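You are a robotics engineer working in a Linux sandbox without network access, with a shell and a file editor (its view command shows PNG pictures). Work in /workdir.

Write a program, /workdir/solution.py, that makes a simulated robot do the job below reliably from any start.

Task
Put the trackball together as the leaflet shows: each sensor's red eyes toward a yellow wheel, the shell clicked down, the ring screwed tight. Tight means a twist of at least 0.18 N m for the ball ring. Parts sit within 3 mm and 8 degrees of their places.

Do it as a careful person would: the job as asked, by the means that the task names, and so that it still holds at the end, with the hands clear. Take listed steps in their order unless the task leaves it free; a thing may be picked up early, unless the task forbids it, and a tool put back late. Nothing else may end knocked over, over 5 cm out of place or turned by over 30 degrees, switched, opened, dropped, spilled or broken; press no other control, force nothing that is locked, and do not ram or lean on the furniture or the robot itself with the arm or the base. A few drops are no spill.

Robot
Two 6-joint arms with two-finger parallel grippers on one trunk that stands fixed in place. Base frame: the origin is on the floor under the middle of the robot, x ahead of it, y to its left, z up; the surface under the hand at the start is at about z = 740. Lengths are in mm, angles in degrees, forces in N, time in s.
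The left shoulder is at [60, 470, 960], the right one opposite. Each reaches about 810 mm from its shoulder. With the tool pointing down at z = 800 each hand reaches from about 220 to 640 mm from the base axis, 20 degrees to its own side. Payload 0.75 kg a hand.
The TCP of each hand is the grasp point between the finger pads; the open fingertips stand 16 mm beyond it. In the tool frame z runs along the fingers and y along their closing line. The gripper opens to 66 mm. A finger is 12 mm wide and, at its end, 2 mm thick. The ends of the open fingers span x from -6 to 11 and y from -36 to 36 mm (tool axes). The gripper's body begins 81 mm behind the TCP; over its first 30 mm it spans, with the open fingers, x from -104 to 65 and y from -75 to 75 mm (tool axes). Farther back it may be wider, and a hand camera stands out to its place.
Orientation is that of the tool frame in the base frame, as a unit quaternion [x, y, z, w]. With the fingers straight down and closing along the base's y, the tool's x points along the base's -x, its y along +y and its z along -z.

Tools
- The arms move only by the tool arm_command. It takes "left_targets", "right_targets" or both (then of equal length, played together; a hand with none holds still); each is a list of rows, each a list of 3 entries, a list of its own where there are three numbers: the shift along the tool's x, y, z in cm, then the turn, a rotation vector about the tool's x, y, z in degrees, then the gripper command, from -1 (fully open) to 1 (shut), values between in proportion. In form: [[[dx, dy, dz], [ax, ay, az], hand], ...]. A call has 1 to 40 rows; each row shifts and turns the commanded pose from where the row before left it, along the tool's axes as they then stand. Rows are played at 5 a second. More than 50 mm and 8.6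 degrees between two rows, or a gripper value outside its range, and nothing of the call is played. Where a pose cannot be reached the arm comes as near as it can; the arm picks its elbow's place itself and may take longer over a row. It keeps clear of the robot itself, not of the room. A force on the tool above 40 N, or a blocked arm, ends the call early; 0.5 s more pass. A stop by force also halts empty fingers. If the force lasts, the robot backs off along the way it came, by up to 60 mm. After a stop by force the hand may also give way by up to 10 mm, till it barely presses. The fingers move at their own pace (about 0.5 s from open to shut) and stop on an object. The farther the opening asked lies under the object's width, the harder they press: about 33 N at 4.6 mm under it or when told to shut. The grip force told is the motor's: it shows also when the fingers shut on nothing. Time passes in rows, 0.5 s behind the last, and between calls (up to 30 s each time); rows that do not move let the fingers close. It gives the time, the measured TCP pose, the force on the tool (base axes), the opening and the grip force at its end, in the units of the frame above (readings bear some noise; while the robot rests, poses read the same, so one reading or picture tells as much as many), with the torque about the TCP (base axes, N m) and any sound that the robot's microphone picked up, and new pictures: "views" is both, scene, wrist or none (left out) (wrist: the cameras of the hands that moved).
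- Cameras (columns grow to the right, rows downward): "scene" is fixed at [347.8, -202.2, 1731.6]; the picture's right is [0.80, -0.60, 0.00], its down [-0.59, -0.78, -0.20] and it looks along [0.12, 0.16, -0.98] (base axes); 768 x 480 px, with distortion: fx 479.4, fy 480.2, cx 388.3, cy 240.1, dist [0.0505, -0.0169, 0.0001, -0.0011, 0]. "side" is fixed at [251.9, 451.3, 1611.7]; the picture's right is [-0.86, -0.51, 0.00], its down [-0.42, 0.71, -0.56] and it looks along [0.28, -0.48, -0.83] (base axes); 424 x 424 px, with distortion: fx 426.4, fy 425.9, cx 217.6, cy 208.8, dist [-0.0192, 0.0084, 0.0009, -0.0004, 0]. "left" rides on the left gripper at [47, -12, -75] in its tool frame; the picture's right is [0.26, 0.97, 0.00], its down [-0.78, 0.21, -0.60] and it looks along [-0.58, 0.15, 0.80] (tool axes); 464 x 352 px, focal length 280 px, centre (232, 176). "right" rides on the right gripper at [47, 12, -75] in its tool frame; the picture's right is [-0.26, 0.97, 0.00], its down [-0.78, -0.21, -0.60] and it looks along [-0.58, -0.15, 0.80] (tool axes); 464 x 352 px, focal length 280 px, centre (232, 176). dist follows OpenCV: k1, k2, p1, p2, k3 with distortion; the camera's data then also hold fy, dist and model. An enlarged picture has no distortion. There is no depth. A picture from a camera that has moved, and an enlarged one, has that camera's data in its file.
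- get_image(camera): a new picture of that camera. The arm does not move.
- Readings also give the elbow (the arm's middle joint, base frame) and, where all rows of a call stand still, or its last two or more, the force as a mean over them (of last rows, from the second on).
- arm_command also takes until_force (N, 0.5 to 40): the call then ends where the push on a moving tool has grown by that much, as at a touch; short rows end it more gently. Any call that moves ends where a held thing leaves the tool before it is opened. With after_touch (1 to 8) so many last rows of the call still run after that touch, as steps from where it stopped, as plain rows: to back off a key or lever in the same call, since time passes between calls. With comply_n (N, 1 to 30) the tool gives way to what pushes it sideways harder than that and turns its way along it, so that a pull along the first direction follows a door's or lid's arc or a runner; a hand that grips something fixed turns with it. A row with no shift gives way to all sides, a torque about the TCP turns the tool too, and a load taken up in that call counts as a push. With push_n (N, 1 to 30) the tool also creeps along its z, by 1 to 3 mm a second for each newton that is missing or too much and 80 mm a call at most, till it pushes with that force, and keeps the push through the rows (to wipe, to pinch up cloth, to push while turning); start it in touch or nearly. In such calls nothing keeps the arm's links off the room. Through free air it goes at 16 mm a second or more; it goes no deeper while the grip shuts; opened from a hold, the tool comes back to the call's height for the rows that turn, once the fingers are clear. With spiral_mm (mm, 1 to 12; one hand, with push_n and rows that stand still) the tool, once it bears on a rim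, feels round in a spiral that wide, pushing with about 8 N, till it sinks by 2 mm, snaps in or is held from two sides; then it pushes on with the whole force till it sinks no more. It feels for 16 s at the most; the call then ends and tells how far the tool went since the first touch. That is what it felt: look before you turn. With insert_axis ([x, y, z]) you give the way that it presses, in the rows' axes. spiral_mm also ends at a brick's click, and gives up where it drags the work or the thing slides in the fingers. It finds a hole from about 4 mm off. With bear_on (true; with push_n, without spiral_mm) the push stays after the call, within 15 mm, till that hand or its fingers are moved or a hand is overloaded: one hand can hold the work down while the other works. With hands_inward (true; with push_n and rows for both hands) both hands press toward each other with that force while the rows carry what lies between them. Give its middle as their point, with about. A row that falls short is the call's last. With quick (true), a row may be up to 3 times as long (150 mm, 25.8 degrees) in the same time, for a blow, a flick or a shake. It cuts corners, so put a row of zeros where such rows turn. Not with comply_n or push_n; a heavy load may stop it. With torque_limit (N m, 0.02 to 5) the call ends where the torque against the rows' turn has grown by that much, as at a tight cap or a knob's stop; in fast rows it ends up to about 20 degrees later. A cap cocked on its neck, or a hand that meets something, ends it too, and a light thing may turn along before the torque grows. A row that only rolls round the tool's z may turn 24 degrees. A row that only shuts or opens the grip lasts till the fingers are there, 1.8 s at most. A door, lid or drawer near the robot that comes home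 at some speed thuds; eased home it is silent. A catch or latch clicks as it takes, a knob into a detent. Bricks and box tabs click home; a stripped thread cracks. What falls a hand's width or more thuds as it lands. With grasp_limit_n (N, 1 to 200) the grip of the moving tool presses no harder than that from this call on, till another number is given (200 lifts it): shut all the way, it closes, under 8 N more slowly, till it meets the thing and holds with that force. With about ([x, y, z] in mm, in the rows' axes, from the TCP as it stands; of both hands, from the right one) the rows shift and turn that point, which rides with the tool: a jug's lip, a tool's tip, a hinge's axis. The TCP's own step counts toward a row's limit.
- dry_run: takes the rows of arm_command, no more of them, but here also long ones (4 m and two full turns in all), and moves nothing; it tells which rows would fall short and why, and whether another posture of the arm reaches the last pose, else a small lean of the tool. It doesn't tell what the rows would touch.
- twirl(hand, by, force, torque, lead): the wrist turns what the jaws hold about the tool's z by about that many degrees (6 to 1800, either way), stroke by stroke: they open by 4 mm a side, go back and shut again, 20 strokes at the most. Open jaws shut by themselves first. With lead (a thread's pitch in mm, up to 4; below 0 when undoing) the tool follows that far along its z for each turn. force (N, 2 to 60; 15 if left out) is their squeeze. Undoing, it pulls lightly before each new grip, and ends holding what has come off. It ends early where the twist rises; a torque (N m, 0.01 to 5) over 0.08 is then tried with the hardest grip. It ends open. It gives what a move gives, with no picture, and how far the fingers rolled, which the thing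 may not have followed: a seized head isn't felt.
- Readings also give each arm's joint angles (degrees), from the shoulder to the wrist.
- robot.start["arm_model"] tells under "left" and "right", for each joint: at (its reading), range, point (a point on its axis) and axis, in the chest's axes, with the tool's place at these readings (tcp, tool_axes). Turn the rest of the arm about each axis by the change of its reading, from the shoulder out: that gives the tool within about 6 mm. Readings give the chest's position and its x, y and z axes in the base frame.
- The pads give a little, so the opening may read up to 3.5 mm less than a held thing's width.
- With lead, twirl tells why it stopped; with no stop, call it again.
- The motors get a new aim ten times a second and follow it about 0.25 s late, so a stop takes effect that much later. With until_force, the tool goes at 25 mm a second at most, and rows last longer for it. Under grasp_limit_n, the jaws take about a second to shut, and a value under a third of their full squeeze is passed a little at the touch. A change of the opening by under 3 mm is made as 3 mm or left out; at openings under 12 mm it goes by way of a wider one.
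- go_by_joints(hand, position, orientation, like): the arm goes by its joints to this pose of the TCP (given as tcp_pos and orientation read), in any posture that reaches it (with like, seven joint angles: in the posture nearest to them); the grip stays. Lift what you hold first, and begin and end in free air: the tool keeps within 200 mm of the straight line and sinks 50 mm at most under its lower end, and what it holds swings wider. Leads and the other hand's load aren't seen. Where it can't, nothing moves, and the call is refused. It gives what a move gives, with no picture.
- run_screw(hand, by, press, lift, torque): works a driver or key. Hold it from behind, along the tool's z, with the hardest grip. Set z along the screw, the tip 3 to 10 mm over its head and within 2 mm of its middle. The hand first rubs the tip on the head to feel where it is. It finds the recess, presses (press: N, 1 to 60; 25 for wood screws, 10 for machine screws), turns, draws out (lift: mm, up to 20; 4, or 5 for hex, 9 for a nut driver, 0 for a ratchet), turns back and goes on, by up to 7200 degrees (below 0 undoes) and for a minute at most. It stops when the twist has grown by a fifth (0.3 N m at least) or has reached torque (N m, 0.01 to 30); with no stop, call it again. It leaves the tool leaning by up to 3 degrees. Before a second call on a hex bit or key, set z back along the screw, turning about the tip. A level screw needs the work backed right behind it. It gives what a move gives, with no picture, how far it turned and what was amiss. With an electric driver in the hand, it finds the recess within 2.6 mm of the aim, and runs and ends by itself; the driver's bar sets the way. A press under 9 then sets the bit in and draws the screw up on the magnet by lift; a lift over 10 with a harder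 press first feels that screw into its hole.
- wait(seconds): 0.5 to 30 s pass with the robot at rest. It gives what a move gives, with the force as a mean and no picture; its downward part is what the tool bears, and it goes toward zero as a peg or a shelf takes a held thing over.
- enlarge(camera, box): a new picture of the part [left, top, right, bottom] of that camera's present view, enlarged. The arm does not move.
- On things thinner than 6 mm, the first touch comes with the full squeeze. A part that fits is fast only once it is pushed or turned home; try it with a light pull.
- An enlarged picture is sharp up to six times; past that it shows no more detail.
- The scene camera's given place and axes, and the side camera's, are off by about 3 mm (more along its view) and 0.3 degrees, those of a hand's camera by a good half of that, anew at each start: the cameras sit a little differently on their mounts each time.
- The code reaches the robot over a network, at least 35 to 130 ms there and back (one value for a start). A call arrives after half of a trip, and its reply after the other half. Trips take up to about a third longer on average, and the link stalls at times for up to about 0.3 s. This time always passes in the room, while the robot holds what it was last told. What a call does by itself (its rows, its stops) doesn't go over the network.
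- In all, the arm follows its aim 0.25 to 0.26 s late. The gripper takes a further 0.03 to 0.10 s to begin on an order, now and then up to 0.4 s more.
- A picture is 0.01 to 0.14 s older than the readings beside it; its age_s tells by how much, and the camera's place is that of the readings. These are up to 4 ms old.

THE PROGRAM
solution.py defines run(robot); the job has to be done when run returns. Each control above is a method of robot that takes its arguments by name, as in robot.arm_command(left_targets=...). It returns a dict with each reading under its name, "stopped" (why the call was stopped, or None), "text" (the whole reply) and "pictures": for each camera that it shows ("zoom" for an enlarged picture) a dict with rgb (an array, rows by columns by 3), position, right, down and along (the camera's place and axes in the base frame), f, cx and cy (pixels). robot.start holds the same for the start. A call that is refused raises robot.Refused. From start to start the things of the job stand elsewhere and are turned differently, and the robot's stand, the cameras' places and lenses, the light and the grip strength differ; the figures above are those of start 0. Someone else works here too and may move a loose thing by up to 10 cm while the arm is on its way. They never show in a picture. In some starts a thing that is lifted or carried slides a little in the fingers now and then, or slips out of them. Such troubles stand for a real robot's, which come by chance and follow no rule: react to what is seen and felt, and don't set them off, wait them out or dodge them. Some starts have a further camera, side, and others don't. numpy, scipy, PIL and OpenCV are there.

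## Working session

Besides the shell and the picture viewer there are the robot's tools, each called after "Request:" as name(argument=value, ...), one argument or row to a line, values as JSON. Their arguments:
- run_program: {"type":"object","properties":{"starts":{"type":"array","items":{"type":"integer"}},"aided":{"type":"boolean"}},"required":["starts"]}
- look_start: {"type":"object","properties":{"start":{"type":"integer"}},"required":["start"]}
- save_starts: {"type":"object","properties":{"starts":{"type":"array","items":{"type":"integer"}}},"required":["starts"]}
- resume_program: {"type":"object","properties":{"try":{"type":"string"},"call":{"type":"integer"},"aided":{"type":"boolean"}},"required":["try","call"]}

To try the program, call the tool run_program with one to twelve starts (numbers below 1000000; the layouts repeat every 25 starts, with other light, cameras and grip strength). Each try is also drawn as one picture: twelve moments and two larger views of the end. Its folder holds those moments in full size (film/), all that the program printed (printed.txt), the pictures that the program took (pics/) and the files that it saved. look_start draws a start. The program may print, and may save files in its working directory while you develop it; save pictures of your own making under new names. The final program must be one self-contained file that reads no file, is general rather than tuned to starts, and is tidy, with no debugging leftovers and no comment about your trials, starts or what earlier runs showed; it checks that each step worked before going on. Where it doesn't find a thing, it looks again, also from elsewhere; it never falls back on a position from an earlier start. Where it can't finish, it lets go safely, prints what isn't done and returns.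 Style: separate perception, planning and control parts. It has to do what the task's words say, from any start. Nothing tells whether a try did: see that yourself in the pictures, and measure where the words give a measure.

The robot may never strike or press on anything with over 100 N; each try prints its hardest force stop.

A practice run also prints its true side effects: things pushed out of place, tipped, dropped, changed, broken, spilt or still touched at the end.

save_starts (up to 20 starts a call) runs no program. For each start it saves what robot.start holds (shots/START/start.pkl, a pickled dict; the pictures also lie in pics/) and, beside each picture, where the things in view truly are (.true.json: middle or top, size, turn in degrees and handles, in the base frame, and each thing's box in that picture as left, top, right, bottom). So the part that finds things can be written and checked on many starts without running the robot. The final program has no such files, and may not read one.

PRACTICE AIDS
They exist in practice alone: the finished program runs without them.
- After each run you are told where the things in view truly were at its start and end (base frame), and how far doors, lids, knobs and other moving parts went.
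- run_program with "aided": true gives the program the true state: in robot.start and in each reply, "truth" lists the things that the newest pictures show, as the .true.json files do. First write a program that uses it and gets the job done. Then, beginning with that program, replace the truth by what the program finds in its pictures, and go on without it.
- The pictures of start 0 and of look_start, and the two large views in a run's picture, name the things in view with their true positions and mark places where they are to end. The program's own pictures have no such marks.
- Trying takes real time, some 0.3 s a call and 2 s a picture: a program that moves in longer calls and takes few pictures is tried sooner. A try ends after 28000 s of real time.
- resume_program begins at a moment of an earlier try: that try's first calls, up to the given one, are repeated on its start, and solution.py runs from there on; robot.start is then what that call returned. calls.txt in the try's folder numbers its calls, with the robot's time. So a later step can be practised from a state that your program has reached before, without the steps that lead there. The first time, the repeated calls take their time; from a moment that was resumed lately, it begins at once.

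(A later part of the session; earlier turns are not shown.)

Request:
run_program(
  starts=[100,103,105,107,108,111,113,117,118,119,122,126],
)

```text
start 100: the program ran to its end; ended at 729 s after 461 calls; force stops 0; side effects: none; picture: runs/041_start100/film.png
truly, at the start (base frame, mm): trackball base middle [450.0, 11.0, 752.0], turned 162.0 degrees; encoder roller middle [482.0, 124.0, 748.0], turned 6.0 degrees; sensor board middle [552.0, 168.0, 762.0], turned -90.0 degrees; encoder roller middle [488.0, 211.0, 758.0], turned -23.0 degrees; sensor board middle [478.0, 168.0, 762.0], turned -90.0 degrees; idler roller middle [505.0, 353.0, 746.0], turned -20.0 degrees; tracker ball middle [557.0, -292.0, 773.0], turned -93.0 degrees; trackball shell middle [521.0, -172.0, 766.0], turned -93.0 degrees; ball ring middle [491.0, -312.0, 755.0], turned 76.0 degrees; shell holder middle [525.0, -218.0, 754.0], turned -93.0 degrees; roller holder middle [520.0, 220.0, 754.0], turned -90.0 degrees
truly, at the end (base frame, mm): trackball base middle [307.0, 34.0, 752.0], turned 161.0 degrees; encoder roller middle [286.0, 42.0, 760.0], turned -109.0 degrees; sensor board middle [337.0, -12.0, 760.0], turned 161.0 degrees; encoder roller middle [309.0, -3.0, 760.0], turned 161.0 degrees; sensor board middle [296.0, 70.0, 760.0], turned -109.0 degrees; idler roller middle [323.0, 32.0, 760.0], turned -64.0 degrees; tracker ball middle [303.0, 23.0, 771.0], turned -90.0 degrees; trackball shell middle [307.0, 34.0, 764.0], turned 161.0 degrees; ball ring middle [303.0, 23.0, 780.0], turned -124.0 degrees
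ll 11.9 j6 76.9 twist 0.14 [-0.8 -2.4  7.3]
 668       roll 11.2 j6 88.0 twist 0.14 [-0.6 -0.9  7.3]
 669       roll 11.1 j6 99.0 twist 0.15 [-0.4 -2.6  6.3]
 670       roll 10.6 j6 109.9 twist 0.17 [-0.2 -2.9  6.9]
 671       roll 9.7 j6 119.4 twist 0.13 [-0.4 -0.8  5.4]
 672       roll 11.5 j6 131.0 twist 0.09 [-0.4 -3.7  5.4]
 673       roll 13.5 j6 144.2 twist 0.10 [0.6 0.5 6.8]
 674       roll 13.2 j6 157.6 twist 0.12 [-1.  -2.2  5.6]
 679   see#83 shell r12 s0.97 l0.98 /1 n92 (1.01 1.69 0.18 | -0.4 0.1 0.1)
 679    base [303.1 31.9 740.0 | -0.0 -0.1 yaw 161.7] [-0.11 -0.32  0.29 -0.57  1.74 -3.69]
 679   see#84 ring r4 s0.84 l0.88 /1 n203 (-0.00 -0.11 -1.25 | -0.3 -0.4 -0.6)
 687    settled 1 (0.45 0.02 1.32 | 0.0 0.1 0.2)
 689       sink (0.38 0.29 -4.77 | 0.0 0.3 0.2) lag 2.1 [0.8 2.5 2.1]
 690       sink (0.93 0.21 -1.36 | 0.1 0.5 0.2) lag 2.7 [-0.6  0.3  2.7]
 691       sink (0.54 0.15 -0.37 | 0.0 0.3 0.2) lag 3.1 [ 0.4 -0.4  2.6]
 693 stroke 1 idle 0.10 height 36.7 width 51.8
 695       roll 3.0 j6 -157.4 twist 0.17 [1.6 2.4 9.3]
 696       roll 6.0 j6 -151.1 twist 0.10 [1.1 2.3 9.1]
 697       roll 12.0 j6 -139.1 twist 0.14 [ 1.7  4.  10.2]
 697       roll 12.0 j6 -127.1 twist 0.11 [1.3 2.4 9.3]
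 698       roll 13.5 j6 -113.4 twist 0.11 [1.2 2.6 7.7]
 700       roll 13.5 j6 -100.1 twist 0.11 [1.6 3.6 7. ]
 700       roll 13.4 j6 -86.9 twist 0.14 [ 1.7  5.1 10.2]
 701       roll 12.2 j6 -74.8 twist 0.15 [-0.5 -1.3  6.4]
 702       roll 11.5 j6 -63.4 twist 0.18 [ 0.1 -0.7  5.2]
 703       roll 10.0 j6 -53.7 twist 0.16 [0.1 1.3 3.9]
 704       roll 11.0 j6 -42.5 twist 0.08 [-1.  -0.5  4. ]
 705       roll 14.0 j6 -28.3 twist 0.16 [0.  0.8 4.6]
 706       roll 11.2 j6 -17.0 twist 0.09 [-1.5 -2.5  4.4]
 707       roll 14.0 j6 -3.0 twist 0.10 [2.2 4.9 6.4]
 708       roll 14.0 j6 10.4 twist 0.20 [1.1 3.  5.8]
 709       roll 9.1 j6 20.3 twist 0.12 [-2.3 -3.2  5.3]
 710       roll 12.9 j6 32.6 twist 0.15 [1.6 3.  5.6]
 711       roll 11.6 j6 44.5 twist 0.10 [2.7 6.1 9.8]
 712       roll 14.0 j6 58.5 twist 0.25 [ 1.3 -1.1  5.3]
 713       roll 6.5 j6 64.7 twist 0.38 [4.6 6.6 7.6]
 714       roll 2.0 j6 66.9 twist 0.38 [4.6 6.6 7.3]
 715       roll 2.0 j6 68.8 twist 0.40 [3.5 7.5 7.6]
 719   see#85 shell r12 s0.99 l0.99 /2 n132 (-1.48 -0.75 -0.04 | 0.3 0.0 0.0)
 719    base [304.9 33.1 740.0 | -0.0 0.1 yaw 161.7] [-0.11 -0.32  0.28 -0.51  1.57 -3.69]
 719   see#86 ring r4 s0.80 l0.84 /1 n192 (0.26 0.22 -2.69 | 0.1 -0.7 -0.6)
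The trackball is assembled.

start 103: the program ran to its end; ended at 1331 s after 857 calls; force stops 0; side effects: none; picture: runs/041_start103/film.png
truly, at the start (base frame, mm): trackball base middle [503.0, 30.0, 752.0], turned -94.0 degrees; encoder roller middle [587.0, 295.0, 756.0], turned -114.0 degrees; sensor board middle [552.0, 168.0, 762.0], turned -90.0 degrees; encoder roller middle [446.0, 139.0, 757.0], turned -174.0 degrees; sensor board middle [478.0, 167.0, 762.0], turned -90.0 degrees; idler roller middle [566.0, 122.0, 749.0], turned -67.0 degrees; tracker ball middle [570.0, -276.0, 773.0], turned -64.0 degrees; trackball shell middle [490.0, -140.0, 766.0], turned 42.0 degrees; ball ring middle [425.0, -292.0, 753.0], turned 111.0 degrees; roller holder middle [520.0, 220.0, 754.0], turned -90.0 degrees; shell holder middle [515.0, -205.0, 754.0], turned -95.0 degrees
truly, at the end (base frame, mm): trackball base middle [283.0, 29.0, 752.0], turned -90.0 degrees; encoder roller middle [283.0, 7.0, 760.0], turned 1.0 degrees; sensor board middle [301.0, 240.0, 752.0], turned 0.0 degrees; encoder roller middle [318.0, 42.0, 760.0], turned -90.0 degrees; sensor board middle [318.0, 72.0, 760.0], turned -90.0 degrees; idler roller middle [280.0, 45.0, 760.0], turned -134.0 degrees; tracker ball middle [570.0, -276.0, 773.0], turned -64.0 degrees; trackball shell middle [490.0, -140.0, 766.0], turned 42.0 degrees; ball ring middle [425.0, -292.0, 753.0], turned 111.0 degrees
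.1 0.1 -0.2)
1210       sink (1.52 0.53 -10.25 | -0.1 0.1 -0.2) lag 0.8 [-1.4  2.3  3.1]
1211       sink (1.41 0.10 -10.05 | -0.0 0.1 -0.0) lag 4.6 [ 0.7 -3.1 11.4]
1213       sink (1.29 -0.44 -10.15 | 0.1 0.0 -0.0) lag 8.7 [-1.6  2.9 15.2]
1213    down (-0.78 -0.45 7.21 | -0.1 0.0 0.0)
1214   see#119 base r12 s0.83 l0.87 /1 n369 (0.22 0.02 -0.10 | -0.0 -0.1 -0.0)
1214    base [281.4 29.9 739.9 | 0.1 -0.0 yaw -89.6] [ 0.38 -0.52  0.54 -0.04 -0.09  5.11]
1214   see#120 sensor r5 s0.75 l0.24 /4 n250 (0.17 -0.00 0.67 | -0.1 1.9 0.1)
1214   see#121 sensor r12 s0.84 l0.00 /6 n192 (-3.73 -3.09 -10.42 | 0.7 -19.0 -0.1)
1231    settled 9 (0.94 0.03 0.38 | -0.0 0.3 0.0)
1233       sink (1.61 0.19 -11.60 | 0.1 0.1 0.0) lag 1.5 [-0.6 -1.7  3. ]
1234       sink (1.75 0.09 -10.40 | 0.1 0.1 0.0) lag 4.3 [-1.3  1.2 10.1]
1236       sink (1.61 -0.25 -10.30 | 0.2 0.0 0.0) lag 8.2 [-1.8  3.3 13.9]
1236    down (-1.09 -0.25 7.37 | -0.2 0.0 -0.0)
1237   see#122 base r12 s0.80 l0.82 /1 n360 (-0.04 -0.21 0.29 | 0.0 0.0 -0.0)
1237    base [281.2 30.0 740.1 | 0.1 0.0 yaw -89.7] [ 0.38 -0.51  0.54 -0.05 -0.07  5.12]
1237   see#123 sensor r5 s0.78 l0.26 /4 n260 (0.35 -0.13 0.22 | 0.9 2.1 0.6)
Setback: the left hand does not come to rest at its place.
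1266 survey scene shell(490 -140 747;42) base(281 30 740;-90) leaflet(665 8 740;-99) roller (518 220 739;-90) shell h(513 -204 739;-95) ball(569 -275 769;-100) ring(422 -292 750;-170)
1266 seat sensor left
1278   see#124 base r30 s0.82 l0.91 /3 n369 (-0.50 -0.03 0.00 | -0.1 0.1 -0.0)
1278    base [281.6 29.7 740.0 | 0.0 -0.0 yaw -89.7] [ 0.42 -0.5   0.53 -0.14 -0.17  5.21]
1280   see#125 base r12 s0.82 l0.88 /1 n368 (-0.04 -0.26 -0.14 | 0.0 -0.0 0.0)
1280    base [281.3 29.8 739.9 | 0.0 0.0 yaw -89.7] [ 0.42 -0.51  0.53 -0.14 -0.14  5.21]
1280   see#126 sensor r5 s0.73 l0.26 /4 n247 (-0.56 0.15 0.14 | -0.9 -2.1 -0.5)
Setback: the left hand does not come to rest at its place.
1305 lay down sensor [300.4 237.0 752.6 | 2.8 0.2 yaw 179.9]
1313       sink (0.96 2.50 -19.39 | -0.2 0.4 -0.2) lag 1.4 [ 0.8 -0.9  2.7]
1314       sink (1.42 3.31 -14.88 | -0.3 0.4 -0.3) lag 0.9 [ 0.  -1.7  2.3]
1316       sink (1.74 3.69 -10.69 | -0.3 0.5 -0.3) lag 0.8 [-0.5 -0.3  2.3]
1317       sink (1.48 3.48 -9.61 | -0.3 0.5 -0.3) lag 3.7 [-4.6  4.4 14.1]
1319       sink (0.94 2.94 -9.44 | -0.2 0.4 -0.3) lag 7.5 [-3.4  2.5 22.8]
Not done: the sensor is not fitted; the shell is not fitted; the ball is not fitted; the ring is not fitted; the ring is not tight.

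start 105: the program ran to its end; ended at 1142 s after 743 calls; force stops 0; side effects: none; picture: runs/041_start105/film.png
truly, at the start (base frame, mm): trackball base middle [486.0, 16.0, 752.0], turned 9.0 degrees; encoder roller middle [434.0, 276.0, 752.0], turned -159.0 degrees; sensor board middle [574.0, 159.0, 762.0], turned -84.0 degrees; encoder roller middle [383.0, 174.0, 748.0], turned -38.0 degrees; sensor board middle [500.0, 152.0, 762.0], turned -84.0 degrees; idler roller middle [524.0, 234.0, 756.0], turned 18.0 degrees; tracker ball middle [574.0, -210.0, 769.0], turned 10.0 degrees; trackball shell middle [435.0, -166.0, 766.0], turned 91.0 degrees; ball ring middle [459.0, -274.0, 755.0], turned -155.0 degrees; shell holder middle [531.0, -196.0, 754.0], turned -83.0 degrees; roller holder middle [537.0, 208.0, 754.0], turned -84.0 degrees
truly, at the end (base frame, mm): trackball base middle [304.0, 29.0, 752.0], turned 3.0 degrees; encoder roller middle [326.0, 30.0, 760.0], turned 93.0 degrees; sensor board middle [327.0, 0.0, 760.0], turned 93.0 degrees; encoder roller middle [288.0, 63.0, 760.0], turned 3.0 degrees; sensor board middle [259.0, 61.0, 760.0], turned 3.0 degrees; idler roller middle [288.0, 25.0, 760.0], turned 138.0 degrees; tracker ball middle [303.0, 42.0, 771.0], turned 55.0 degrees; trackball shell middle [304.0, 29.0, 764.0], turned 3.0 degrees; ball ring middle [303.0, 42.0, 780.0], turned 15.0 degrees
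6  7.5]
1078       roll 12.6 j6 30.7 twist 0.18 [-2.3  3.2  8.7]
1079       roll 10.7 j6 41.8 twist 0.10 [-1.6  2.5  8.8]
1080       roll 14.0 j6 55.4 twist 0.09 [-2.9  2.8  8.6]
1081       roll 14.0 j6 69.5 twist 0.09 [ 1.4 -3.9 11.4]
1082       roll 14.0 j6 83.3 twist 0.07 [-0.9  2.4  8.4]
1083       roll 14.0 j6 97.8 twist 0.10 [-1.6  1.8  8.7]
1084       roll 14.0 j6 111.7 twist 0.09 [-0.8  2.1  7.7]
1085       roll 14.0 j6 125.6 twist 0.11 [-1.9  1.7  7.7]
1086       roll 14.0 j6 139.9 twist 0.10 [-1.5  0.7  8.6]
1087       roll 14.0 j6 153.5 twist 0.11 [-0.6 -0.3  8.8]
1092   see#128 shell r12 s0.93 l0.99 /2 n170 (-2.29 0.52 -0.06 | -0.3 -0.3 -0.2)
1092    base [298.3 30.8 739.9 | 0.1 -0.1 yaw 2.7] [ 1.56 -1.35  2.05 -1.02 -2.89 -0.29]
1092   see#129 ring r4 s0.86 l0.78 /1 n205 (0.25 -0.09 -1.19 | -0.1 -0.5 0.4)
1101    settled 1 (0.14 -0.03 -0.71 | -0.2 0.1 0.1)
1102       sink (0.00 0.26 -4.76 | -0.2 0.1 0.1) lag 0.0 [ 1.2 -0.6  3.1]
1104       sink (-0.60 0.58 -0.49 | -0.2 -0.0 0.1) lag -0.2 [0.5 0.  2.6]
1105 stroke 1 idle 0.10 height 36.8 width 52.8
1107       roll 3.0 j6 -157.7 twist 0.14 [-1.3  1.7  9.8]
1108       roll 6.0 j6 -152.1 twist 0.12 [0.2 1.9 8.9]
1109       roll 12.0 j6 -139.8 twist 0.09 [-1.1  1.2  9. ]
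1110       roll 14.0 j6 -125.5 twist 0.12 [-0.4  2.6  8.7]
1111       roll 12.9 j6 -113.1 twist 0.12 [-0.1  2.2  8.4]
1112       roll 13.1 j6 -100.0 twist 0.12 [ 2.2 -2.3  8.1]
1113       roll 12.7 j6 -87.5 twist 0.18 [-0.9 -1.1  9.1]
1114       roll 10.0 j6 -77.2 twist 0.15 [ 4.5 -5.3 11.2]
1115       roll 11.4 j6 -65.9 twist 0.16 [ 0.8 -0.4  5.6]
1116       roll 11.0 j6 -54.7 twist 0.16 [-0.2 -0.2  6.4]
1117       roll 11.2 j6 -43.7 twist 0.07 [-1.   0.1  6. ]
1118       roll 14.0 j6 -29.8 twist 0.09 [ 2.4 -3.4  5.4]
1119       roll 14.0 j6 -15.7 twist 0.10 [ 2.1 -3.5  6.1]
1120       roll 14.0 j6 -1.4 twist 0.09 [ 1.5 -4.4  5.6]
1121       roll 14.0 j6 12.3 twist 0.05 [ 1.9 -3.6  6.9]
1122       roll 14.0 j6 26.4 twist 0.11 [ 1.  -3.3  7.1]
1123       roll 13.4 j6 39.7 twist 0.17 [ 0.6 -2.4  5.4]
1124       roll 10.3 j6 50.0 twist 0.24 [-1.8 -0.3  6.8]
1124       roll 6.7 j6 56.5 twist 0.36 [ 2.8 -7.   9.5]
1125       roll 2.0 j6 58.3 twist 0.44 [ 3.  -7.  10.1]
1130   see#130 shell r12 s0.95 l1.00 /2 n180 (-0.01 -1.79 0.07 | 0.4 0.0 0.2)
1130    base [298.3 28.0 740.0 | 0.0 0.1 yaw 3.0] [ 1.56 -1.34  2.03 -0.87 -3.04 -0.27]
1130   see#131 ring r4 s0.81 l0.86 /1 n194 (-0.06 0.86 -2.80 | 0.7 -0.6 0.1)
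The trackball is assembled.

start 107: the program ran to its end; ended at 1020 s after 595 calls; force stops 0; side effects: none; picture: runs/041_start107/film.png
truly, at the start (base frame, mm): trackball base middle [551.0, -22.0, 752.0], turned -98.0 degrees; encoder roller middle [582.0, 232.0, 758.0], turned 88.0 degrees; sensor board middle [552.0, 118.0, 762.0], turned -90.0 degrees; encoder roller middle [518.0, 208.0, 763.0], turned -90.0 degrees; sensor board middle [478.0, 118.0, 762.0], turned -90.0 degrees; idler roller middle [440.0, 75.0, 751.0], turned 66.0 degrees; tracker ball middle [568.0, -313.0, 773.0], turned -77.0 degrees; trackball shell middle [478.0, -202.0, 766.0], turned 153.0 degrees; ball ring middle [445.0, -354.0, 753.0], turned -5.0 degrees; shell holder middle [516.0, -251.0, 754.0], turned -77.0 degrees; roller holder middle [520.0, 170.0, 754.0], turned -90.0 degrees
truly, at the end (base frame, mm): trackball base middle [287.0, 17.0, 752.0], turned -104.0 degrees; encoder roller middle [282.0, -5.0, 760.0], turned -14.0 degrees; sensor board middle [252.0, 3.0, 760.0], turned -14.0 degrees; encoder roller middle [324.0, 21.0, 760.0], turned -104.0 degrees; sensor board middle [331.0, 51.0, 760.0], turned -104.0 degrees; idler roller middle [288.0, 33.0, 760.0], turned 31.0 degrees; tracker ball middle [299.0, 14.0, 771.0], turned -69.0 degrees; trackball shell middle [287.0, 17.0, 764.0], turned -104.0 degrees; ball ring middle [299.0, 14.0, 780.0], turned 173.0 degrees
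t 0.18 [ 0.5 -1.6  5.8]
 954       roll 8.8 j6 81.5 twist 0.15 [-0.5 -1.2  6.5]
 955       roll 10.3 j6 92.5 twist 0.12 [3.4 6.7 8.5]
 956       roll 11.9 j6 104.3 twist 0.15 [-1.2 -2.4  8.1]
 957       roll 10.2 j6 114.3 twist 0.12 [2.7 6.9 7.9]
 958       roll 11.9 j6 126.5 twist 0.10 [-2.6 -4.4  5.1]
 959       roll 12.6 j6 138.7 twist 0.15 [-0.6 -0.5  6.5]
 960       roll 10.3 j6 149.3 twist 0.09 [0.6 2.6 9.6]
 961       roll 13.3 j6 162.3 twist 0.16 [ 0.9 -0.6  5.1]
 966   see#104 shell r12 s0.96 l0.99 /1 n160 (1.45 -1.05 -0.18 | -0.1 0.1 -0.0)
 966    base [284.0 20.4 740.0 | -0.0 -0.0 yaw -103.7] [ 0.57  0.68 -1.48 -0.48  1.25 -2.78]
 966   see#105 ring r4 s0.87 l0.88 /1 n200 (-0.20 -0.08 -1.37 | -0.1 0.5 -0.7)
 978    settled 3 (-0.14 0.30 -0.39 | -0.1 -0.1 0.1)
 980       sink (0.33 0.04 -6.28 | -0.1 0.0 0.1) lag 1.9 [-0.3  0.8  3.3]
 981       sink (-0.25 0.37 -0.44 | -0.1 -0.2 0.1) lag 0.0 [0.9 1.3 1. ]
 983 stroke 1 idle 0.10 height 36.6 width 52.6
 985       roll 3.0 j6 -158.1 twist 0.13 [-1.7 -2.1  8.4]
 986       roll 6.0 j6 -152.3 twist 0.12 [-1.4 -3.4  9.1]
 987       roll 12.0 j6 -139.9 twist 0.13 [ 0.8  0.7 10.4]
 988       roll 12.6 j6 -127.3 twist 0.14 [ 3.   4.9 11.6]
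 989       roll 12.1 j6 -115.4 twist 0.10 [ 2.5  5.7 10.7]
 990       roll 14.0 j6 -101.4 twist 0.11 [-2.  -2.2  8.1]
 991       roll 13.5 j6 -88.0 twist 0.10 [0.5 0.8 6.8]
 992       roll 14.0 j6 -74.3 twist 0.15 [ 3.4  7.4 10.3]
 993       roll 11.6 j6 -62.1 twist 0.09 [3.4 7.3 7.3]
 994       roll 14.0 j6 -48.8 twist 0.16 [-0.2 -0.1  5.5]
 995       roll 11.1 j6 -37.4 twist 0.12 [2.1 2.1 4.3]
 996       roll 13.2 j6 -24.2 twist 0.09 [-0.4 -2.1  4.5]
 997       roll 14.0 j6 -10.3 twist 0.10 [-0.9 -2.8  5.2]
 998       roll 14.0 j6 3.7 twist 0.09 [-1.9 -2.8  5.7]
 999       roll 14.0 j6 17.5 twist 0.16 [-0.2 -0.3  5.2]
1000       roll 10.8 j6 28.5 twist 0.12 [4.7 7.9 8.7]
1001       roll 12.9 j6 40.7 twist 0.29 [-0.3 -0.3  5.6]
1002       roll 4.3 j6 45.1 twist 0.34 [ 5.9 10.   8.5]
1003       roll 2.0 j6 46.9 twist 0.37 [3.5 4.9 6.7]
1004       roll 2.0 j6 49.4 twist 0.38 [-0.7 -2.   3.9]
1005       roll 2.0 j6 51.2 twist 0.37 [1.6 0.9 4.6]
1005       roll 2.0 j6 53.2 twist 0.43 [-0.7 -2.1  4.3]
1010   see#106 shell r12 s0.99 l1.00 /3 n99 (-1.25 1.36 -0.05 | -0.0 0.1 -0.3)
1010    base [285.6 20.8 740.0 | -0.0 -0.0 yaw -103.9] [ 0.57  0.67 -1.47 -0.52  1.34 -2.79]
1010   see#107 ring r4 s0.84 l0.87 /1 n205 (0.13 -0.40 -2.53 | -0.6 -0.5 2.7)
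The trackball is assembled.

start 108: the program ran to its end; ended at 931 s after 553 calls; force stops 0; side effects: none; picture: runs/041_start108/film.png
truly, at the start (base frame, mm): trackball base middle [495.0, -27.0, 752.0], turned 87.0 degrees; encoder roller middle [535.0, 211.0, 763.0], turned -81.0 degrees; sensor board middle [536.0, 120.0, 762.0], turned -81.0 degrees; encoder roller middle [489.0, 204.0, 763.0], turned -81.0 degrees; sensor board middle [463.0, 109.0, 762.0], turned -81.0 degrees; idler roller middle [516.0, 71.0, 749.0], turned -118.0 degrees; tracker ball middle [582.0, -317.0, 773.0], turned -124.0 degrees; trackball shell middle [444.0, -191.0, 765.0], turned 47.0 degrees; ball ring middle [435.0, -367.0, 751.0], turned -40.0 degrees; shell holder middle [520.0, -250.0, 754.0], turned -90.0 degrees; roller holder middle [497.0, 167.0, 754.0], turned -81.0 degrees
truly, at the end (base frame, mm): trackball base middle [326.0, 31.0, 752.0], turned 79.0 degrees; encoder roller middle [289.0, 25.0, 760.0], turned 79.0 degrees; sensor board middle [307.0, 245.0, 743.0], turned -88.0 degrees; encoder roller middle [330.0, 53.0, 760.0], turned 169.0 degrees; sensor board middle [283.0, -4.0, 760.0], turned 79.0 degrees; idler roller middle [326.0, 16.0, 760.0], turned -146.0 degrees; tracker ball middle [582.0, -317.0, 773.0], turned -124.0 degrees; trackball shell middle [444.0, -191.0, 765.0], turned 47.0 degrees; ball ring middle [435.0, -367.0, 751.0], turned -40.0 degrees; roller holder middle [495.0, 167.0, 754.0], turned -82.0 degrees
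l h(512 -250 739;-90) ball(576 -319 767;13) ring(428 -370 741;-7) sensor(300 239 752;-50)
 793   see#72 base r30 s0.84 l0.99 /3 n384 (0.31 0.03 0.06 | -0.1 -0.1 0.0)
 793    base [319.1 30.8 740.0 | 0.0 -0.0 yaw 78.4] [ 1.92  0.16 -0.04 -3.5   0.16  2.48]
 802   see#73 sensor r18 s0.39 l0.22 /8 n176 (-2.84 -10.74 3.37 | -2.0 -11.1 -11.8)
Setback: the sensor is not where it was.
 812 survey scene shell(437 -191 747;47) base(319 31 740;78) leaflet(704 -73 740;-89) roller (489 165 739;-82) shell h(512 -250 739;-90) ball(576 -319 767;11) ring(429 -371 739;-29) sensor(300 239 752;-50)
 823   see#74 base r30 s0.86 l0.95 /3 n389 (-0.29 0.53 0.04 | 0.1 0.1 -0.0)
 823    base [319.3 31.0 740.0 | -0.0 0.0 yaw 78.4] [ 1.93  0.18 -0.04 -3.66  0.14  2.59]
 832   see#75 sensor r18 s0.38 l0.00 /8 n161 (7.28 -10.88 -3.84 | -21.4 2.9 171.6)
Setback: the sensor is not where it was.
 841 survey scene shell(437 -191 747;47) base(319 31 740;78) leaflet(704 -73 740;-89) roller (489 165 739;-82) shell h(512 -250 739;-90) ball(576 -319 767;13) ring(428 -370 741;-6) sensor(300 239 752;-50)
 852   see#76 base r30 s0.85 l0.97 /3 n386 (0.16 -0.22 -0.00 | 0.0 0.0 -0.1)
 852    base [319.3 31.0 740.0 | -0.0 0.0 yaw 78.4] [ 1.95  0.18 -0.05 -3.66  0.15  2.71]
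 861   see#77 sensor r18 s0.50 l0.02 /8 n214 (2.60 -7.73 0.32 | -17.9 2.8 172.6)
Setback: the sensor is not where it was.
 871 survey scene shell(437 -191 747;47) base(319 31 740;78) leaflet(704 -73 740;-89) roller (489 165 739;-82) shell h(512 -250 739;-90) ball(576 -319 767;12) ring(428 -370 742;-45) sensor(300 239 752;-50)
 882   see#78 base r30 s0.86 l0.98 /3 n390 (-0.06 -0.20 -0.04 | 0.0 -0.0 0.1)
 882    base [319.3 30.7 740.0 | 0.0 0.0 yaw 78.4] [ 1.95  0.16 -0.02 -3.63  0.12  2.66]
 891   see#79 sensor r18 s0.32 l0.28 /8 n127 (-1.52 -12.59 -2.77 | -2.8 -11.2 -5.3)
Setback: the sensor is not where it was.
 901 survey scene shell(437 -191 747;47) base(319 31 740;78) leaflet(704 -73 740;-89) roller (489 165 739;-82) shell h(512 -250 739;-90) ball(576 -319 767;10) ring(429 -371 739;-134) sensor(300 239 752;-50)
 912   see#80 base r30 s0.87 l0.97 /2 n393 (-0.02 -0.03 0.06 | -0.1 0.0 -0.0)
 912    base [319.1 31.1 740.0 | -0.0 -0.0 yaw 78.3] [ 1.94  0.17 -0.04 -3.59  0.19  2.66]
 921   see#81 sensor r18 s0.48 l0.03 /8 n207 (1.79 -8.94 -7.06 | -16.0 3.9 172.8)
Setback: the sensor is not where it was.
Not done: the sensor is not fitted; the shell is not fitted; the ball is not fitted; the ring is not fitted; the ring is not tight.

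start 111: the program ran to its end; ended at 1260 s after 749 calls; force stops 0; side effects: none; picture: runs/041_start111/film.png
truly, at the start (base frame, mm): trackball base middle [508.0, 26.0, 752.0], turned -106.0 degrees; encoder roller middle [548.0, 133.0, 748.0], turned 179.0 degrees; sensor board middle [502.0, 171.0, 762.0], turned -87.0 degrees; encoder roller middle [368.0, 129.0, 748.0], turned -58.0 degrees; sensor board middle [428.0, 167.0, 762.0], turned -87.0 degrees; idler roller middle [494.0, 107.0, 746.0], turned 59.0 degrees; tracker ball middle [507.0, -214.0, 769.0], turned -37.0 degrees; trackball shell middle [455.0, -131.0, 766.0], turned 4.0 degrees; ball ring middle [378.0, -276.0, 753.0], turned -33.0 degrees; roller holder middle [467.0, 221.0, 754.0], turned -87.0 degrees; shell holder middle [470.0, -200.0, 754.0], turned -90.0 degrees; trackball leaflet middle [742.0, 112.0, 873.0], turned -82.0 degrees
truly, at the end (base frame, mm): trackball base middle [275.0, 37.0, 752.0], turned -107.0 degrees; encoder roller middle [269.0, 16.0, 760.0], turned -17.0 degrees; sensor board middle [321.0, 68.0, 760.0], turned -107.0 degrees; encoder roller middle [312.0, 40.0, 760.0], turned -107.0 degrees; sensor board middle [240.0, 25.0, 760.0], turned -17.0 degrees; idler roller middle [276.0, 53.0, 760.0], turned 28.0 degrees; tracker ball middle [287.0, 34.0, 771.0], turned 21.0 degrees; trackball shell middle [275.0, 37.0, 764.0], turned -107.0 degrees; ball ring middle [287.0, 34.0, 780.0], turned 147.0 degrees; shell holder middle [470.0, -200.0, 754.0], turned -90.0 degrees; roller holder middle [469.0, 221.0, 754.0], turned -86.0 degrees
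oll 11.1 j6 86.3 twist 0.11 [ 0.1 -3.1  8.6]
1197       roll 10.6 j6 97.4 twist 0.06 [ 1.7 -2.9  9.3]
1199       roll 13.2 j6 110.6 twist 0.09 [ 2.4 -4.3  8.7]
1200       roll 11.9 j6 122.2 twist 0.14 [ 1.7 -3.4  7.5]
1200       roll 9.2 j6 131.7 twist 0.05 [-2.7  2.5  7.5]
1201       roll 13.7 j6 145.0 twist 0.08 [ 2.7 -6.8 10.1]
1202       roll 12.0 j6 157.2 twist 0.09 [ 2.9 -6.3  7.6]
1208   see#122 shell r12 s0.92 l0.99 /2 n197 (0.20 -2.55 0.15 | 0.7 -0.6 -0.4)
1208    base [270.5 45.1 739.9 | 0.2 0.1 yaw -106.5] [ 1.04 -1.76  2.82 -1.73 -2.21  2.09]
1208   see#123 ring r4 s0.83 l0.84 /1 n200 (-0.04 0.36 -1.27 | 0.6 0.1 0.5)
1216    settled 1 (0.66 0.57 -0.94 | -0.2 0.1 -0.2)
1218       sink (0.22 0.79 -4.62 | -0.1 0.0 -0.2) lag -0.3 [ 0.1 -0.7  2.3]
1219       sink (-0.06 1.02 -0.66 | -0.3 -0.1 -0.1) lag -0.3 [0.  0.5 3.2]
1220       sink (0.31 0.87 -0.29 | -0.2 0.0 -0.1) lag 0.3 [ 1.1 -1.2  2. ]
1222 stroke 1 idle 0.07 height 36.7 width 52.1
1224       roll 3.0 j6 -158.5 twist 0.12 [-1.8  2.1  9.4]
1225       roll 6.0 j6 -152.3 twist 0.14 [-1.2  2.5  9.7]
1226       roll 10.6 j6 -141.6 twist 0.14 [ 1.2 -1.2  9.8]
1227       roll 10.3 j6 -131.2 twist 0.14 [ 0.  -1.9  9.2]
1228       roll 10.3 j6 -121.2 twist 0.15 [ 1.  -2.3  8.3]
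1229       roll 9.9 j6 -111.3 twist 0.14 [-1.9  2.4  6.9]
1230       roll 10.6 j6 -101.0 twist 0.16 [-2.4  2.7  9.1]
1231       roll 9.6 j6 -91.2 twist 0.15 [ 0.7 -1.4  9.5]
1232       roll 10.0 j6 -81.2 twist 0.12 [ 0.9 -1.   9.2]
1233       roll 11.5 j6 -69.9 twist 0.12 [ 1.4 -2.2  8.2]
1234       roll 11.6 j6 -58.3 twist 0.17 [ 1.  -1.2  8.3]
1235       roll 9.1 j6 -49.3 twist 0.15 [ 1.  -1.3 10.3]
1236       roll 10.0 j6 -39.2 twist 0.12 [ 0.4 -0.1 11.3]
1237       roll 11.7 j6 -27.6 twist 0.11 [ 1.1 -1.9  9.1]
1238       roll 12.1 j6 -15.3 twist 0.08 [0.2 0.2 8.9]
1239       roll 13.6 j6 -1.9 twist 0.07 [ 0.3 -0.3  6.5]
1240       roll 13.8 j6 12.2 twist 0.07 [0.3 0.1 7.7]
1241       roll 14.0 j6 26.2 twist 0.11 [ 1.9 -1.9  7.7]
1242       roll 11.9 j6 37.8 twist 0.14 [ 1.5 -2.1  8.2]
1243       roll 10.4 j6 47.9 twist 0.27 [ 0.5 -0.9  8.2]
1244       roll 3.8 j6 51.9 twist 0.32 [ 0.7 -2.9  8.4]
1244       roll 2.0 j6 54.1 twist 0.41 [ 1.5 -3.5  8.6]
1249   see#124 shell r12 s0.97 l1.00 /1 n119 (1.71 0.26 0.19 | 0.1 0.3 -0.2)
1249    base [269.7 43.3 740.0 | -0.0 0.1 yaw -106.6] [ 1.04 -1.75  2.82 -1.58 -2.19  2.1 ]
1249   see#125 ring r4 s0.85 l0.88 /1 n204 (-0.42 -0.07 -2.48 | -0.1 0.3 1.7)
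The trackball is assembled.

start 113: the program ran to its end; ended at 841 s after 561 calls; force stops 0; side effects: none; picture: runs/041_start113/film.png
truly, at the start (base frame, mm): trackball base middle [579.0, -27.0, 752.0], turned -25.0 degrees; encoder roller middle [586.0, 163.0, 758.0], turned -78.0 degrees; sensor board middle [552.0, 118.0, 762.0], turned -90.0 degrees; encoder roller middle [518.0, 208.0, 763.0], turned -90.0 degrees; sensor board middle [478.0, 118.0, 762.0], turned -90.0 degrees; idler roller middle [406.0, 183.0, 746.0], turned 77.0 degrees; tracker ball middle [567.0, -332.0, 773.0], turned -102.0 degrees; trackball shell middle [550.0, -208.0, 766.0], turned -102.0 degrees; ball ring middle [440.0, -323.0, 752.0], turned -89.0 degrees; shell holder middle [547.0, -254.0, 754.0], turned -102.0 degrees; roller holder middle [520.0, 170.0, 754.0], turned -90.0 degrees
truly, at the end (base frame, mm): trackball base middle [299.0, 14.0, 752.0], turned -30.0 degrees; encoder roller middle [318.0, 3.0, 760.0], turned 60.0 degrees; sensor board middle [357.0, 101.0, 773.0], turned -45.0 degrees; encoder roller middle [305.0, 51.0, 760.0], turned -29.0 degrees; sensor board middle [337.0, 263.0, 741.0], turned -3.0 degrees; idler roller middle [284.0, 19.0, 760.0], turned 105.0 degrees; tracker ball middle [567.0, -332.0, 773.0], turned -102.0 degrees; trackball shell middle [550.0, -208.0, 766.0], turned -102.0 degrees; ball ring middle [440.0, -323.0, 752.0], turned -89.0 degrees; roller holder middle [297.0, 115.0, 773.0], turned -44.0 degrees
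0) idler r(291 -6 747;-54)
 738 survey side shell(548 -207 748;-102) leaflet(683 53 740;-87) roller (286 130 741;-56) shell h(543 -254 739;-102) ball(564 -330 769;174) ring(435 -321 739;-178) sensor(346 112 762;-20) sensor(253 -27 752;-110) idler r(300 -16 743;-28) idler r(293 21 747;-171) idler r(347 28 750;-32)
 738 seat sensor left
 754   see#58 base r30 s0.62 l0.20 /6 n202 (-1.03 -0.55 0.38 | 0.7 0.2 0.2)
Setback: the base is not where it was.
 763 survey scene shell(546 -201 749;-102) leaflet(674 44 740;-87) roller (293 118 739;-134) shell h(540 -246 739;-102) ball(563 -325 768;100) ring(436 -319 739;32) encoder(310 0 748;52) sensor(354 109 762;-50) sensor(293 -31 752;-110) idler r(291 -6 747;-54)
 763 survey side shell(548 -207 748;-102) leaflet(683 53 740;-87) roller (282 127 741;-58) shell h(543 -254 739;-102) ball(564 -330 769;172) ring(435 -321 739;-142) sensor(346 112 762;-20) sensor(253 -27 752;-110) idler r(300 -16 743;-28) idler r(292 11 743;156) idler r(322 32 751;-24)
 763 seat sensor left
 779   see#59 base r30 s0.54 l0.22 /5 n193 (-0.67 -0.81 0.51 | 0.5 0.0 0.3)
Setback: the base is not where it was.
 788 survey scene shell(546 -201 749;-102) leaflet(674 44 740;-87) roller (293 118 739;-134) shell h(540 -246 739;-102) ball(563 -325 768;99) ring(436 -319 739;-130) encoder(308 -1 748;49) sensor(353 108 762;-50) sensor(293 -31 752;-110) idler r(291 -6 747;-54)
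 788 survey side shell(548 -207 748;-102) leaflet(683 53 740;-87) roller (286 129 741;-58) shell h(543 -254 739;-102) ball(564 -330 769;173) ring(436 -321 741;-79) sensor(346 112 762;-20) sensor(253 -27 752;-110) idler r(300 -16 743;-28) idler r(294 12 745;-170) idler r(322 32 751;-26)
 788 seat sensor left
 805   see#60 base r30 s0.55 l0.15 /6 n196 (-0.73 -0.57 0.40 | 0.7 0.6 -0.0)
Setback: the base is not where it was.
 812 lay down sensor [323.9 265.5 755.4 | 1.3 -2.7 yaw 178.7]
 820       sink (0.73 -0.26 -21.22 | 0.1 0.2 -0.0) lag -0.2 [-0.9 -1.1  2.9]
 822       sink (0.65 0.11 -17.21 | 0.1 0.2 -0.0) lag -0.2 [-0.3 -1.3  2.3]
 823       sink (0.28 0.92 -13.44 | -0.0 0.2 -0.0) lag -0.0 [ 0.5 -0.9  2.9]
 825       sink (-0.09 1.26 -8.85 | 0.1 0.2 -0.0) lag -0.6 [-0.6  0.   3.4]
 827       sink (-0.17 0.91 -8.42 | 0.1 0.1 -0.0) lag 3.0 [-1.3  0.6 12.4]
 828       sink (-1.08 0.13 -7.37 | 0.4 -0.2 -0.1) lag 5.9 [-2.4  1.9 21.8]
Not done: the sensor is not fitted; the sensor is not fitted; the shell is not fitted; the ball is not fitted; the ring is not fitted; the ring is not tight.

start 117: the program ran to its end; ended at 889 s after 536 calls; force stops 0; side effects: none; picture: runs/041_start117/film.png
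truly, at the start (base frame, mm): trackball base middle [514.0, 32.0, 752.0], turned 139.0 degrees; encoder roller middle [565.0, 279.0, 748.0], turned 97.0 degrees; sensor board middle [502.0, 168.0, 762.0], turned -90.0 degrees; encoder roller middle [360.0, 182.0, 748.0], turned 69.0 degrees; sensor board middle [428.0, 168.0, 762.0], turned -90.0 degrees; idler roller middle [395.0, 243.0, 756.0], turned 52.0 degrees; tracker ball middle [500.0, -317.0, 769.0], turned 9.0 degrees; trackball shell middle [399.0, -148.0, 765.0], turned 164.0 degrees; ball ring middle [415.0, -272.0, 755.0], turned 86.0 degrees; shell holder middle [462.0, -207.0, 754.0], turned -94.0 degrees; roller holder middle [470.0, 220.0, 754.0], turned -90.0 degrees
truly, at the end (base frame, mm): trackball base middle [310.0, 52.0, 752.0], turned 138.0 degrees; encoder roller middle [294.0, 67.0, 760.0], turned -132.0 degrees; sensor board middle [502.0, 168.0, 762.0], turned -90.0 degrees; encoder roller middle [296.0, 18.0, 760.0], turned 138.0 degrees; sensor board middle [428.0, 168.0, 762.0], turned -90.0 degrees; idler roller middle [395.0, 243.0, 756.0], turned 52.0 degrees; tracker ball middle [500.0, -317.0, 769.0], turned 8.0 degrees; trackball shell middle [401.0, -147.0, 765.0], turned 162.0 degrees; ball ring middle [415.0, -272.0, 755.0], turned 86.0 degrees; roller holder middle [470.0, 220.0, 754.0], turned -90.0 degrees; shell holder middle [462.0, -207.0, 754.0], turned -94.0 degrees
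138) leaflet(620 2 740;-93) roller (472 223 740;-90) shell h(462 -202 740;-94) ball(503 -320 763;-59) ring(417 -267 750;22) sensor(429 174 762;-100) sensor(501 175 762;-100) idler r(397 246 756;-128)
 788   see#56 base r30 s0.77 l0.96 /3 n353 (0.73 -0.09 0.18 | 0.0 -0.0 0.0)
 788    base [307.6 48.4 740.0 | -0.0 0.0 yaw 138.3] [ 0.32  0.29 -0.64  0.62  0.57 -1.72]
 799   see#57 idler roller r18 s0.46 l1.00 /6 n41 (-5.74 18.34 -0.68 | -2.3 17.6 -5.8)
Setback: the idler roller is not where it was.
 810 survey scene base(308 48 740;138) roller (468 217 740;-90) shell h(461 -210 740;-93) ball(501 -321 769;-86) ring(415 -276 750;-108) sensor(502 169 762;90) sensor(424 169 762;-90) idler r(422 -226 756;179) idler r(620 -89 746;-89) idler r(624 110 745;-92)
 810 survey side shell(401 -142 748;156) base(312 56 741;138) leaflet(620 2 740;-93) roller (472 223 740;-90) shell h(462 -202 740;-94) ball(503 -320 763;-61) ring(417 -267 750;-115) sensor(429 174 762;-100) sensor(501 175 762;-100) idler r(397 246 756;-128)
 831   see#58 base r30 s0.83 l0.90 /2 n375 (-1.68 -4.46 0.50 | -0.3 0.3 0.3)
 831    base [309.0 49.8 740.0 | -0.0 0.0 yaw 138.3] [ 0.54 -1.05  1.66 -0.45 -1.18 -0.09]
 841   see#59 shell holder r16 s0.94 l0.94 /3 n104 (-0.79 -2.81 -0.08 | -0.3 0.5 -0.3)
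 841   see#60 idler roller r18 s0.46 l1.00 /6 n70 (10.73 0.76 8.43 | -1.3 9.7 -15.3)
Setback: the idler roller is not where it was.
 851 survey scene base(308 48 740;138) roller (468 217 740;-90) shell h(461 -210 740;-93) ball(501 -321 769;-80) ring(415 -276 750;177) sensor(502 169 762;90) sensor(424 169 762;-90) idler r(427 -224 756;-158) idler r(626 -86 747;-68) idler r(624 110 746;-92)
 851 survey side shell(400 -140 749;156) base(312 56 741;138) leaflet(620 2 740;-93) roller (472 223 740;-90) shell h(461 -201 741;-94) ball(503 -320 763;-65) ring(417 -267 750;36) sensor(429 174 762;-100) sensor(502 174 762;-100) idler r(397 246 756;-128)
 871   see#61 base r30 s0.81 l0.81 /3 n367 (-2.09 -3.72 0.19 | 0.1 0.4 0.0)
 871    base [309.3 50.7 740.0 | -0.0 0.1 yaw 138.3] [ 0.54 -1.02  1.6  -0.4  -1.3  -0.13]
 880   see#62 shell holder r16 s0.82 l0.92 /3 n138 (-1.40 -0.82 3.06 | -0.8 2.2 -0.8)
 880   see#63 idler roller r18 s0.31 l0.89 /6 n75 (23.22 11.74 1.20 | 1.7 19.4 -18.2)
Setback: the idler roller is not where it was.
Not done: the idler roller is not fitted; the sensor is not fitted; the sensor is not fitted; the shell is not fitted; the ball is not fitted; the ring is not fitted; the ring is not tight.

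start 118: the program ran to its end; ended at 1052 s after 648 calls; force stops 0; side effects: none; picture: runs/041_start118/film.png
truly, at the start (base frame, mm): trackball base middle [534.0, 30.0, 752.0], turned -91.0 degrees; encoder roller middle [427.0, 199.0, 758.0], turned -175.0 degrees; sensor board middle [537.0, 168.0, 762.0], turned -83.0 degrees; encoder roller middle [607.0, 140.0, 748.0], turned 102.0 degrees; sensor board middle [463.0, 159.0, 762.0], turned -83.0 degrees; idler roller middle [440.0, 247.0, 763.0], turned -83.0 degrees; tracker ball middle [531.0, -259.0, 769.0], turned -101.0 degrees; trackball shell middle [477.0, -141.0, 766.0], turned 65.0 degrees; ball ring middle [455.0, -286.0, 755.0], turned 72.0 degrees; roller holder middle [498.0, 216.0, 754.0], turned -83.0 degrees; shell holder middle [518.0, -189.0, 754.0], turned -77.0 degrees; trackball leaflet middle [802.0, 139.0, 873.0], turned -90.0 degrees
truly, at the end (base frame, mm): trackball base middle [291.0, 25.0, 752.0], turned -83.0 degrees; encoder roller middle [324.0, 42.0, 760.0], turned -83.0 degrees; sensor board middle [321.0, 72.0, 760.0], turned -83.0 degrees; encoder roller middle [293.0, 3.0, 760.0], turned 7.0 degrees; sensor board middle [263.0, 0.0, 760.0], turned 7.0 degrees; idler roller middle [286.0, 41.0, 760.0], turned -128.0 degrees; tracker ball middle [304.0, 27.0, 771.0], turned -115.0 degrees; trackball shell middle [291.0, 25.0, 764.0], turned -83.0 degrees; ball ring middle [304.0, 27.0, 780.0], turned -103.0 degrees; roller holder middle [499.0, 217.0, 754.0], turned -83.0 degrees
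oll 13.5 j6 113.7 twist 0.13 [2.5 4.2 8.5]
 991       roll 11.6 j6 125.3 twist 0.13 [1.4 3.5 9.2]
 992       roll 11.7 j6 137.0 twist 0.10 [-1.9 -3.8  6.3]
 993       roll 13.2 j6 150.2 twist 0.13 [-1.5 -3.8  6.6]
 998   see#116 shell r12 s0.98 l0.99 /2 n170 (1.07 -1.92 0.23 | 0.3 0.5 0.1)
 998    base [293.1 26.3 740.0 | -0.1 0.0 yaw -83.4] [-0.64  0.77 -1.75 -0.11  2.09  0.6 ]
 998   see#117 ring r4 s0.88 l0.88 /1 n207 (-0.18 0.03 -1.29 | 0.1 0.3 0.3)
1007    settled 1 (0.42 -0.01 0.34 | 0.1 -0.3 0.3)
1008       sink (0.85 0.19 -5.74 | 0.3 -0.0 0.2) lag 2.1 [ 4.1  8.1 -1.5]
1010       sink (1.56 1.21 -4.73 | 0.1 0.3 0.1) lag 5.1 [ 0.9  4.5 -0.9]
1011       sink (3.30 0.67 -4.32 | 0.2 0.7 0.2) lag 8.7 [2.8 5.8 0.7]
1013       sink (3.64 0.64 -2.90 | 0.3 0.9 0.2) lag 11.2 [0.6 2.4 0.7]
1014 stroke 1 idle 0.05 height 36.7 width 52.1
1016       roll 3.0 j6 -157.6 twist 0.14 [-2.7 -6.6  7.9]
1017       roll 6.0 j6 -151.9 twist 0.12 [-0.2 -0.4  9.7]
1018       roll 10.5 j6 -141.2 twist 0.08 [ 0.8  0.8 11. ]
1019       roll 12.5 j6 -128.6 twist 0.10 [ 0.5  1.1 10.5]
1020       roll 11.6 j6 -116.9 twist 0.08 [ 3.   5.2 10.5]
1021       roll 12.5 j6 -104.3 twist 0.08 [-0.5 -1.5  9.5]
1022       roll 12.6 j6 -91.7 twist 0.13 [-3.5 -9.2  9.4]
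1023       roll 10.2 j6 -81.4 twist 0.17 [ 1.8  3.6 12.3]
1024       roll 8.1 j6 -73.4 twist 0.11 [ 3.1  5.  13. ]
1025       roll 11.2 j6 -62.1 twist 0.11 [ 1.5  1.6 13.5]
1026       roll 11.1 j6 -51.2 twist 0.15 [-1.6 -4.6 12.5]
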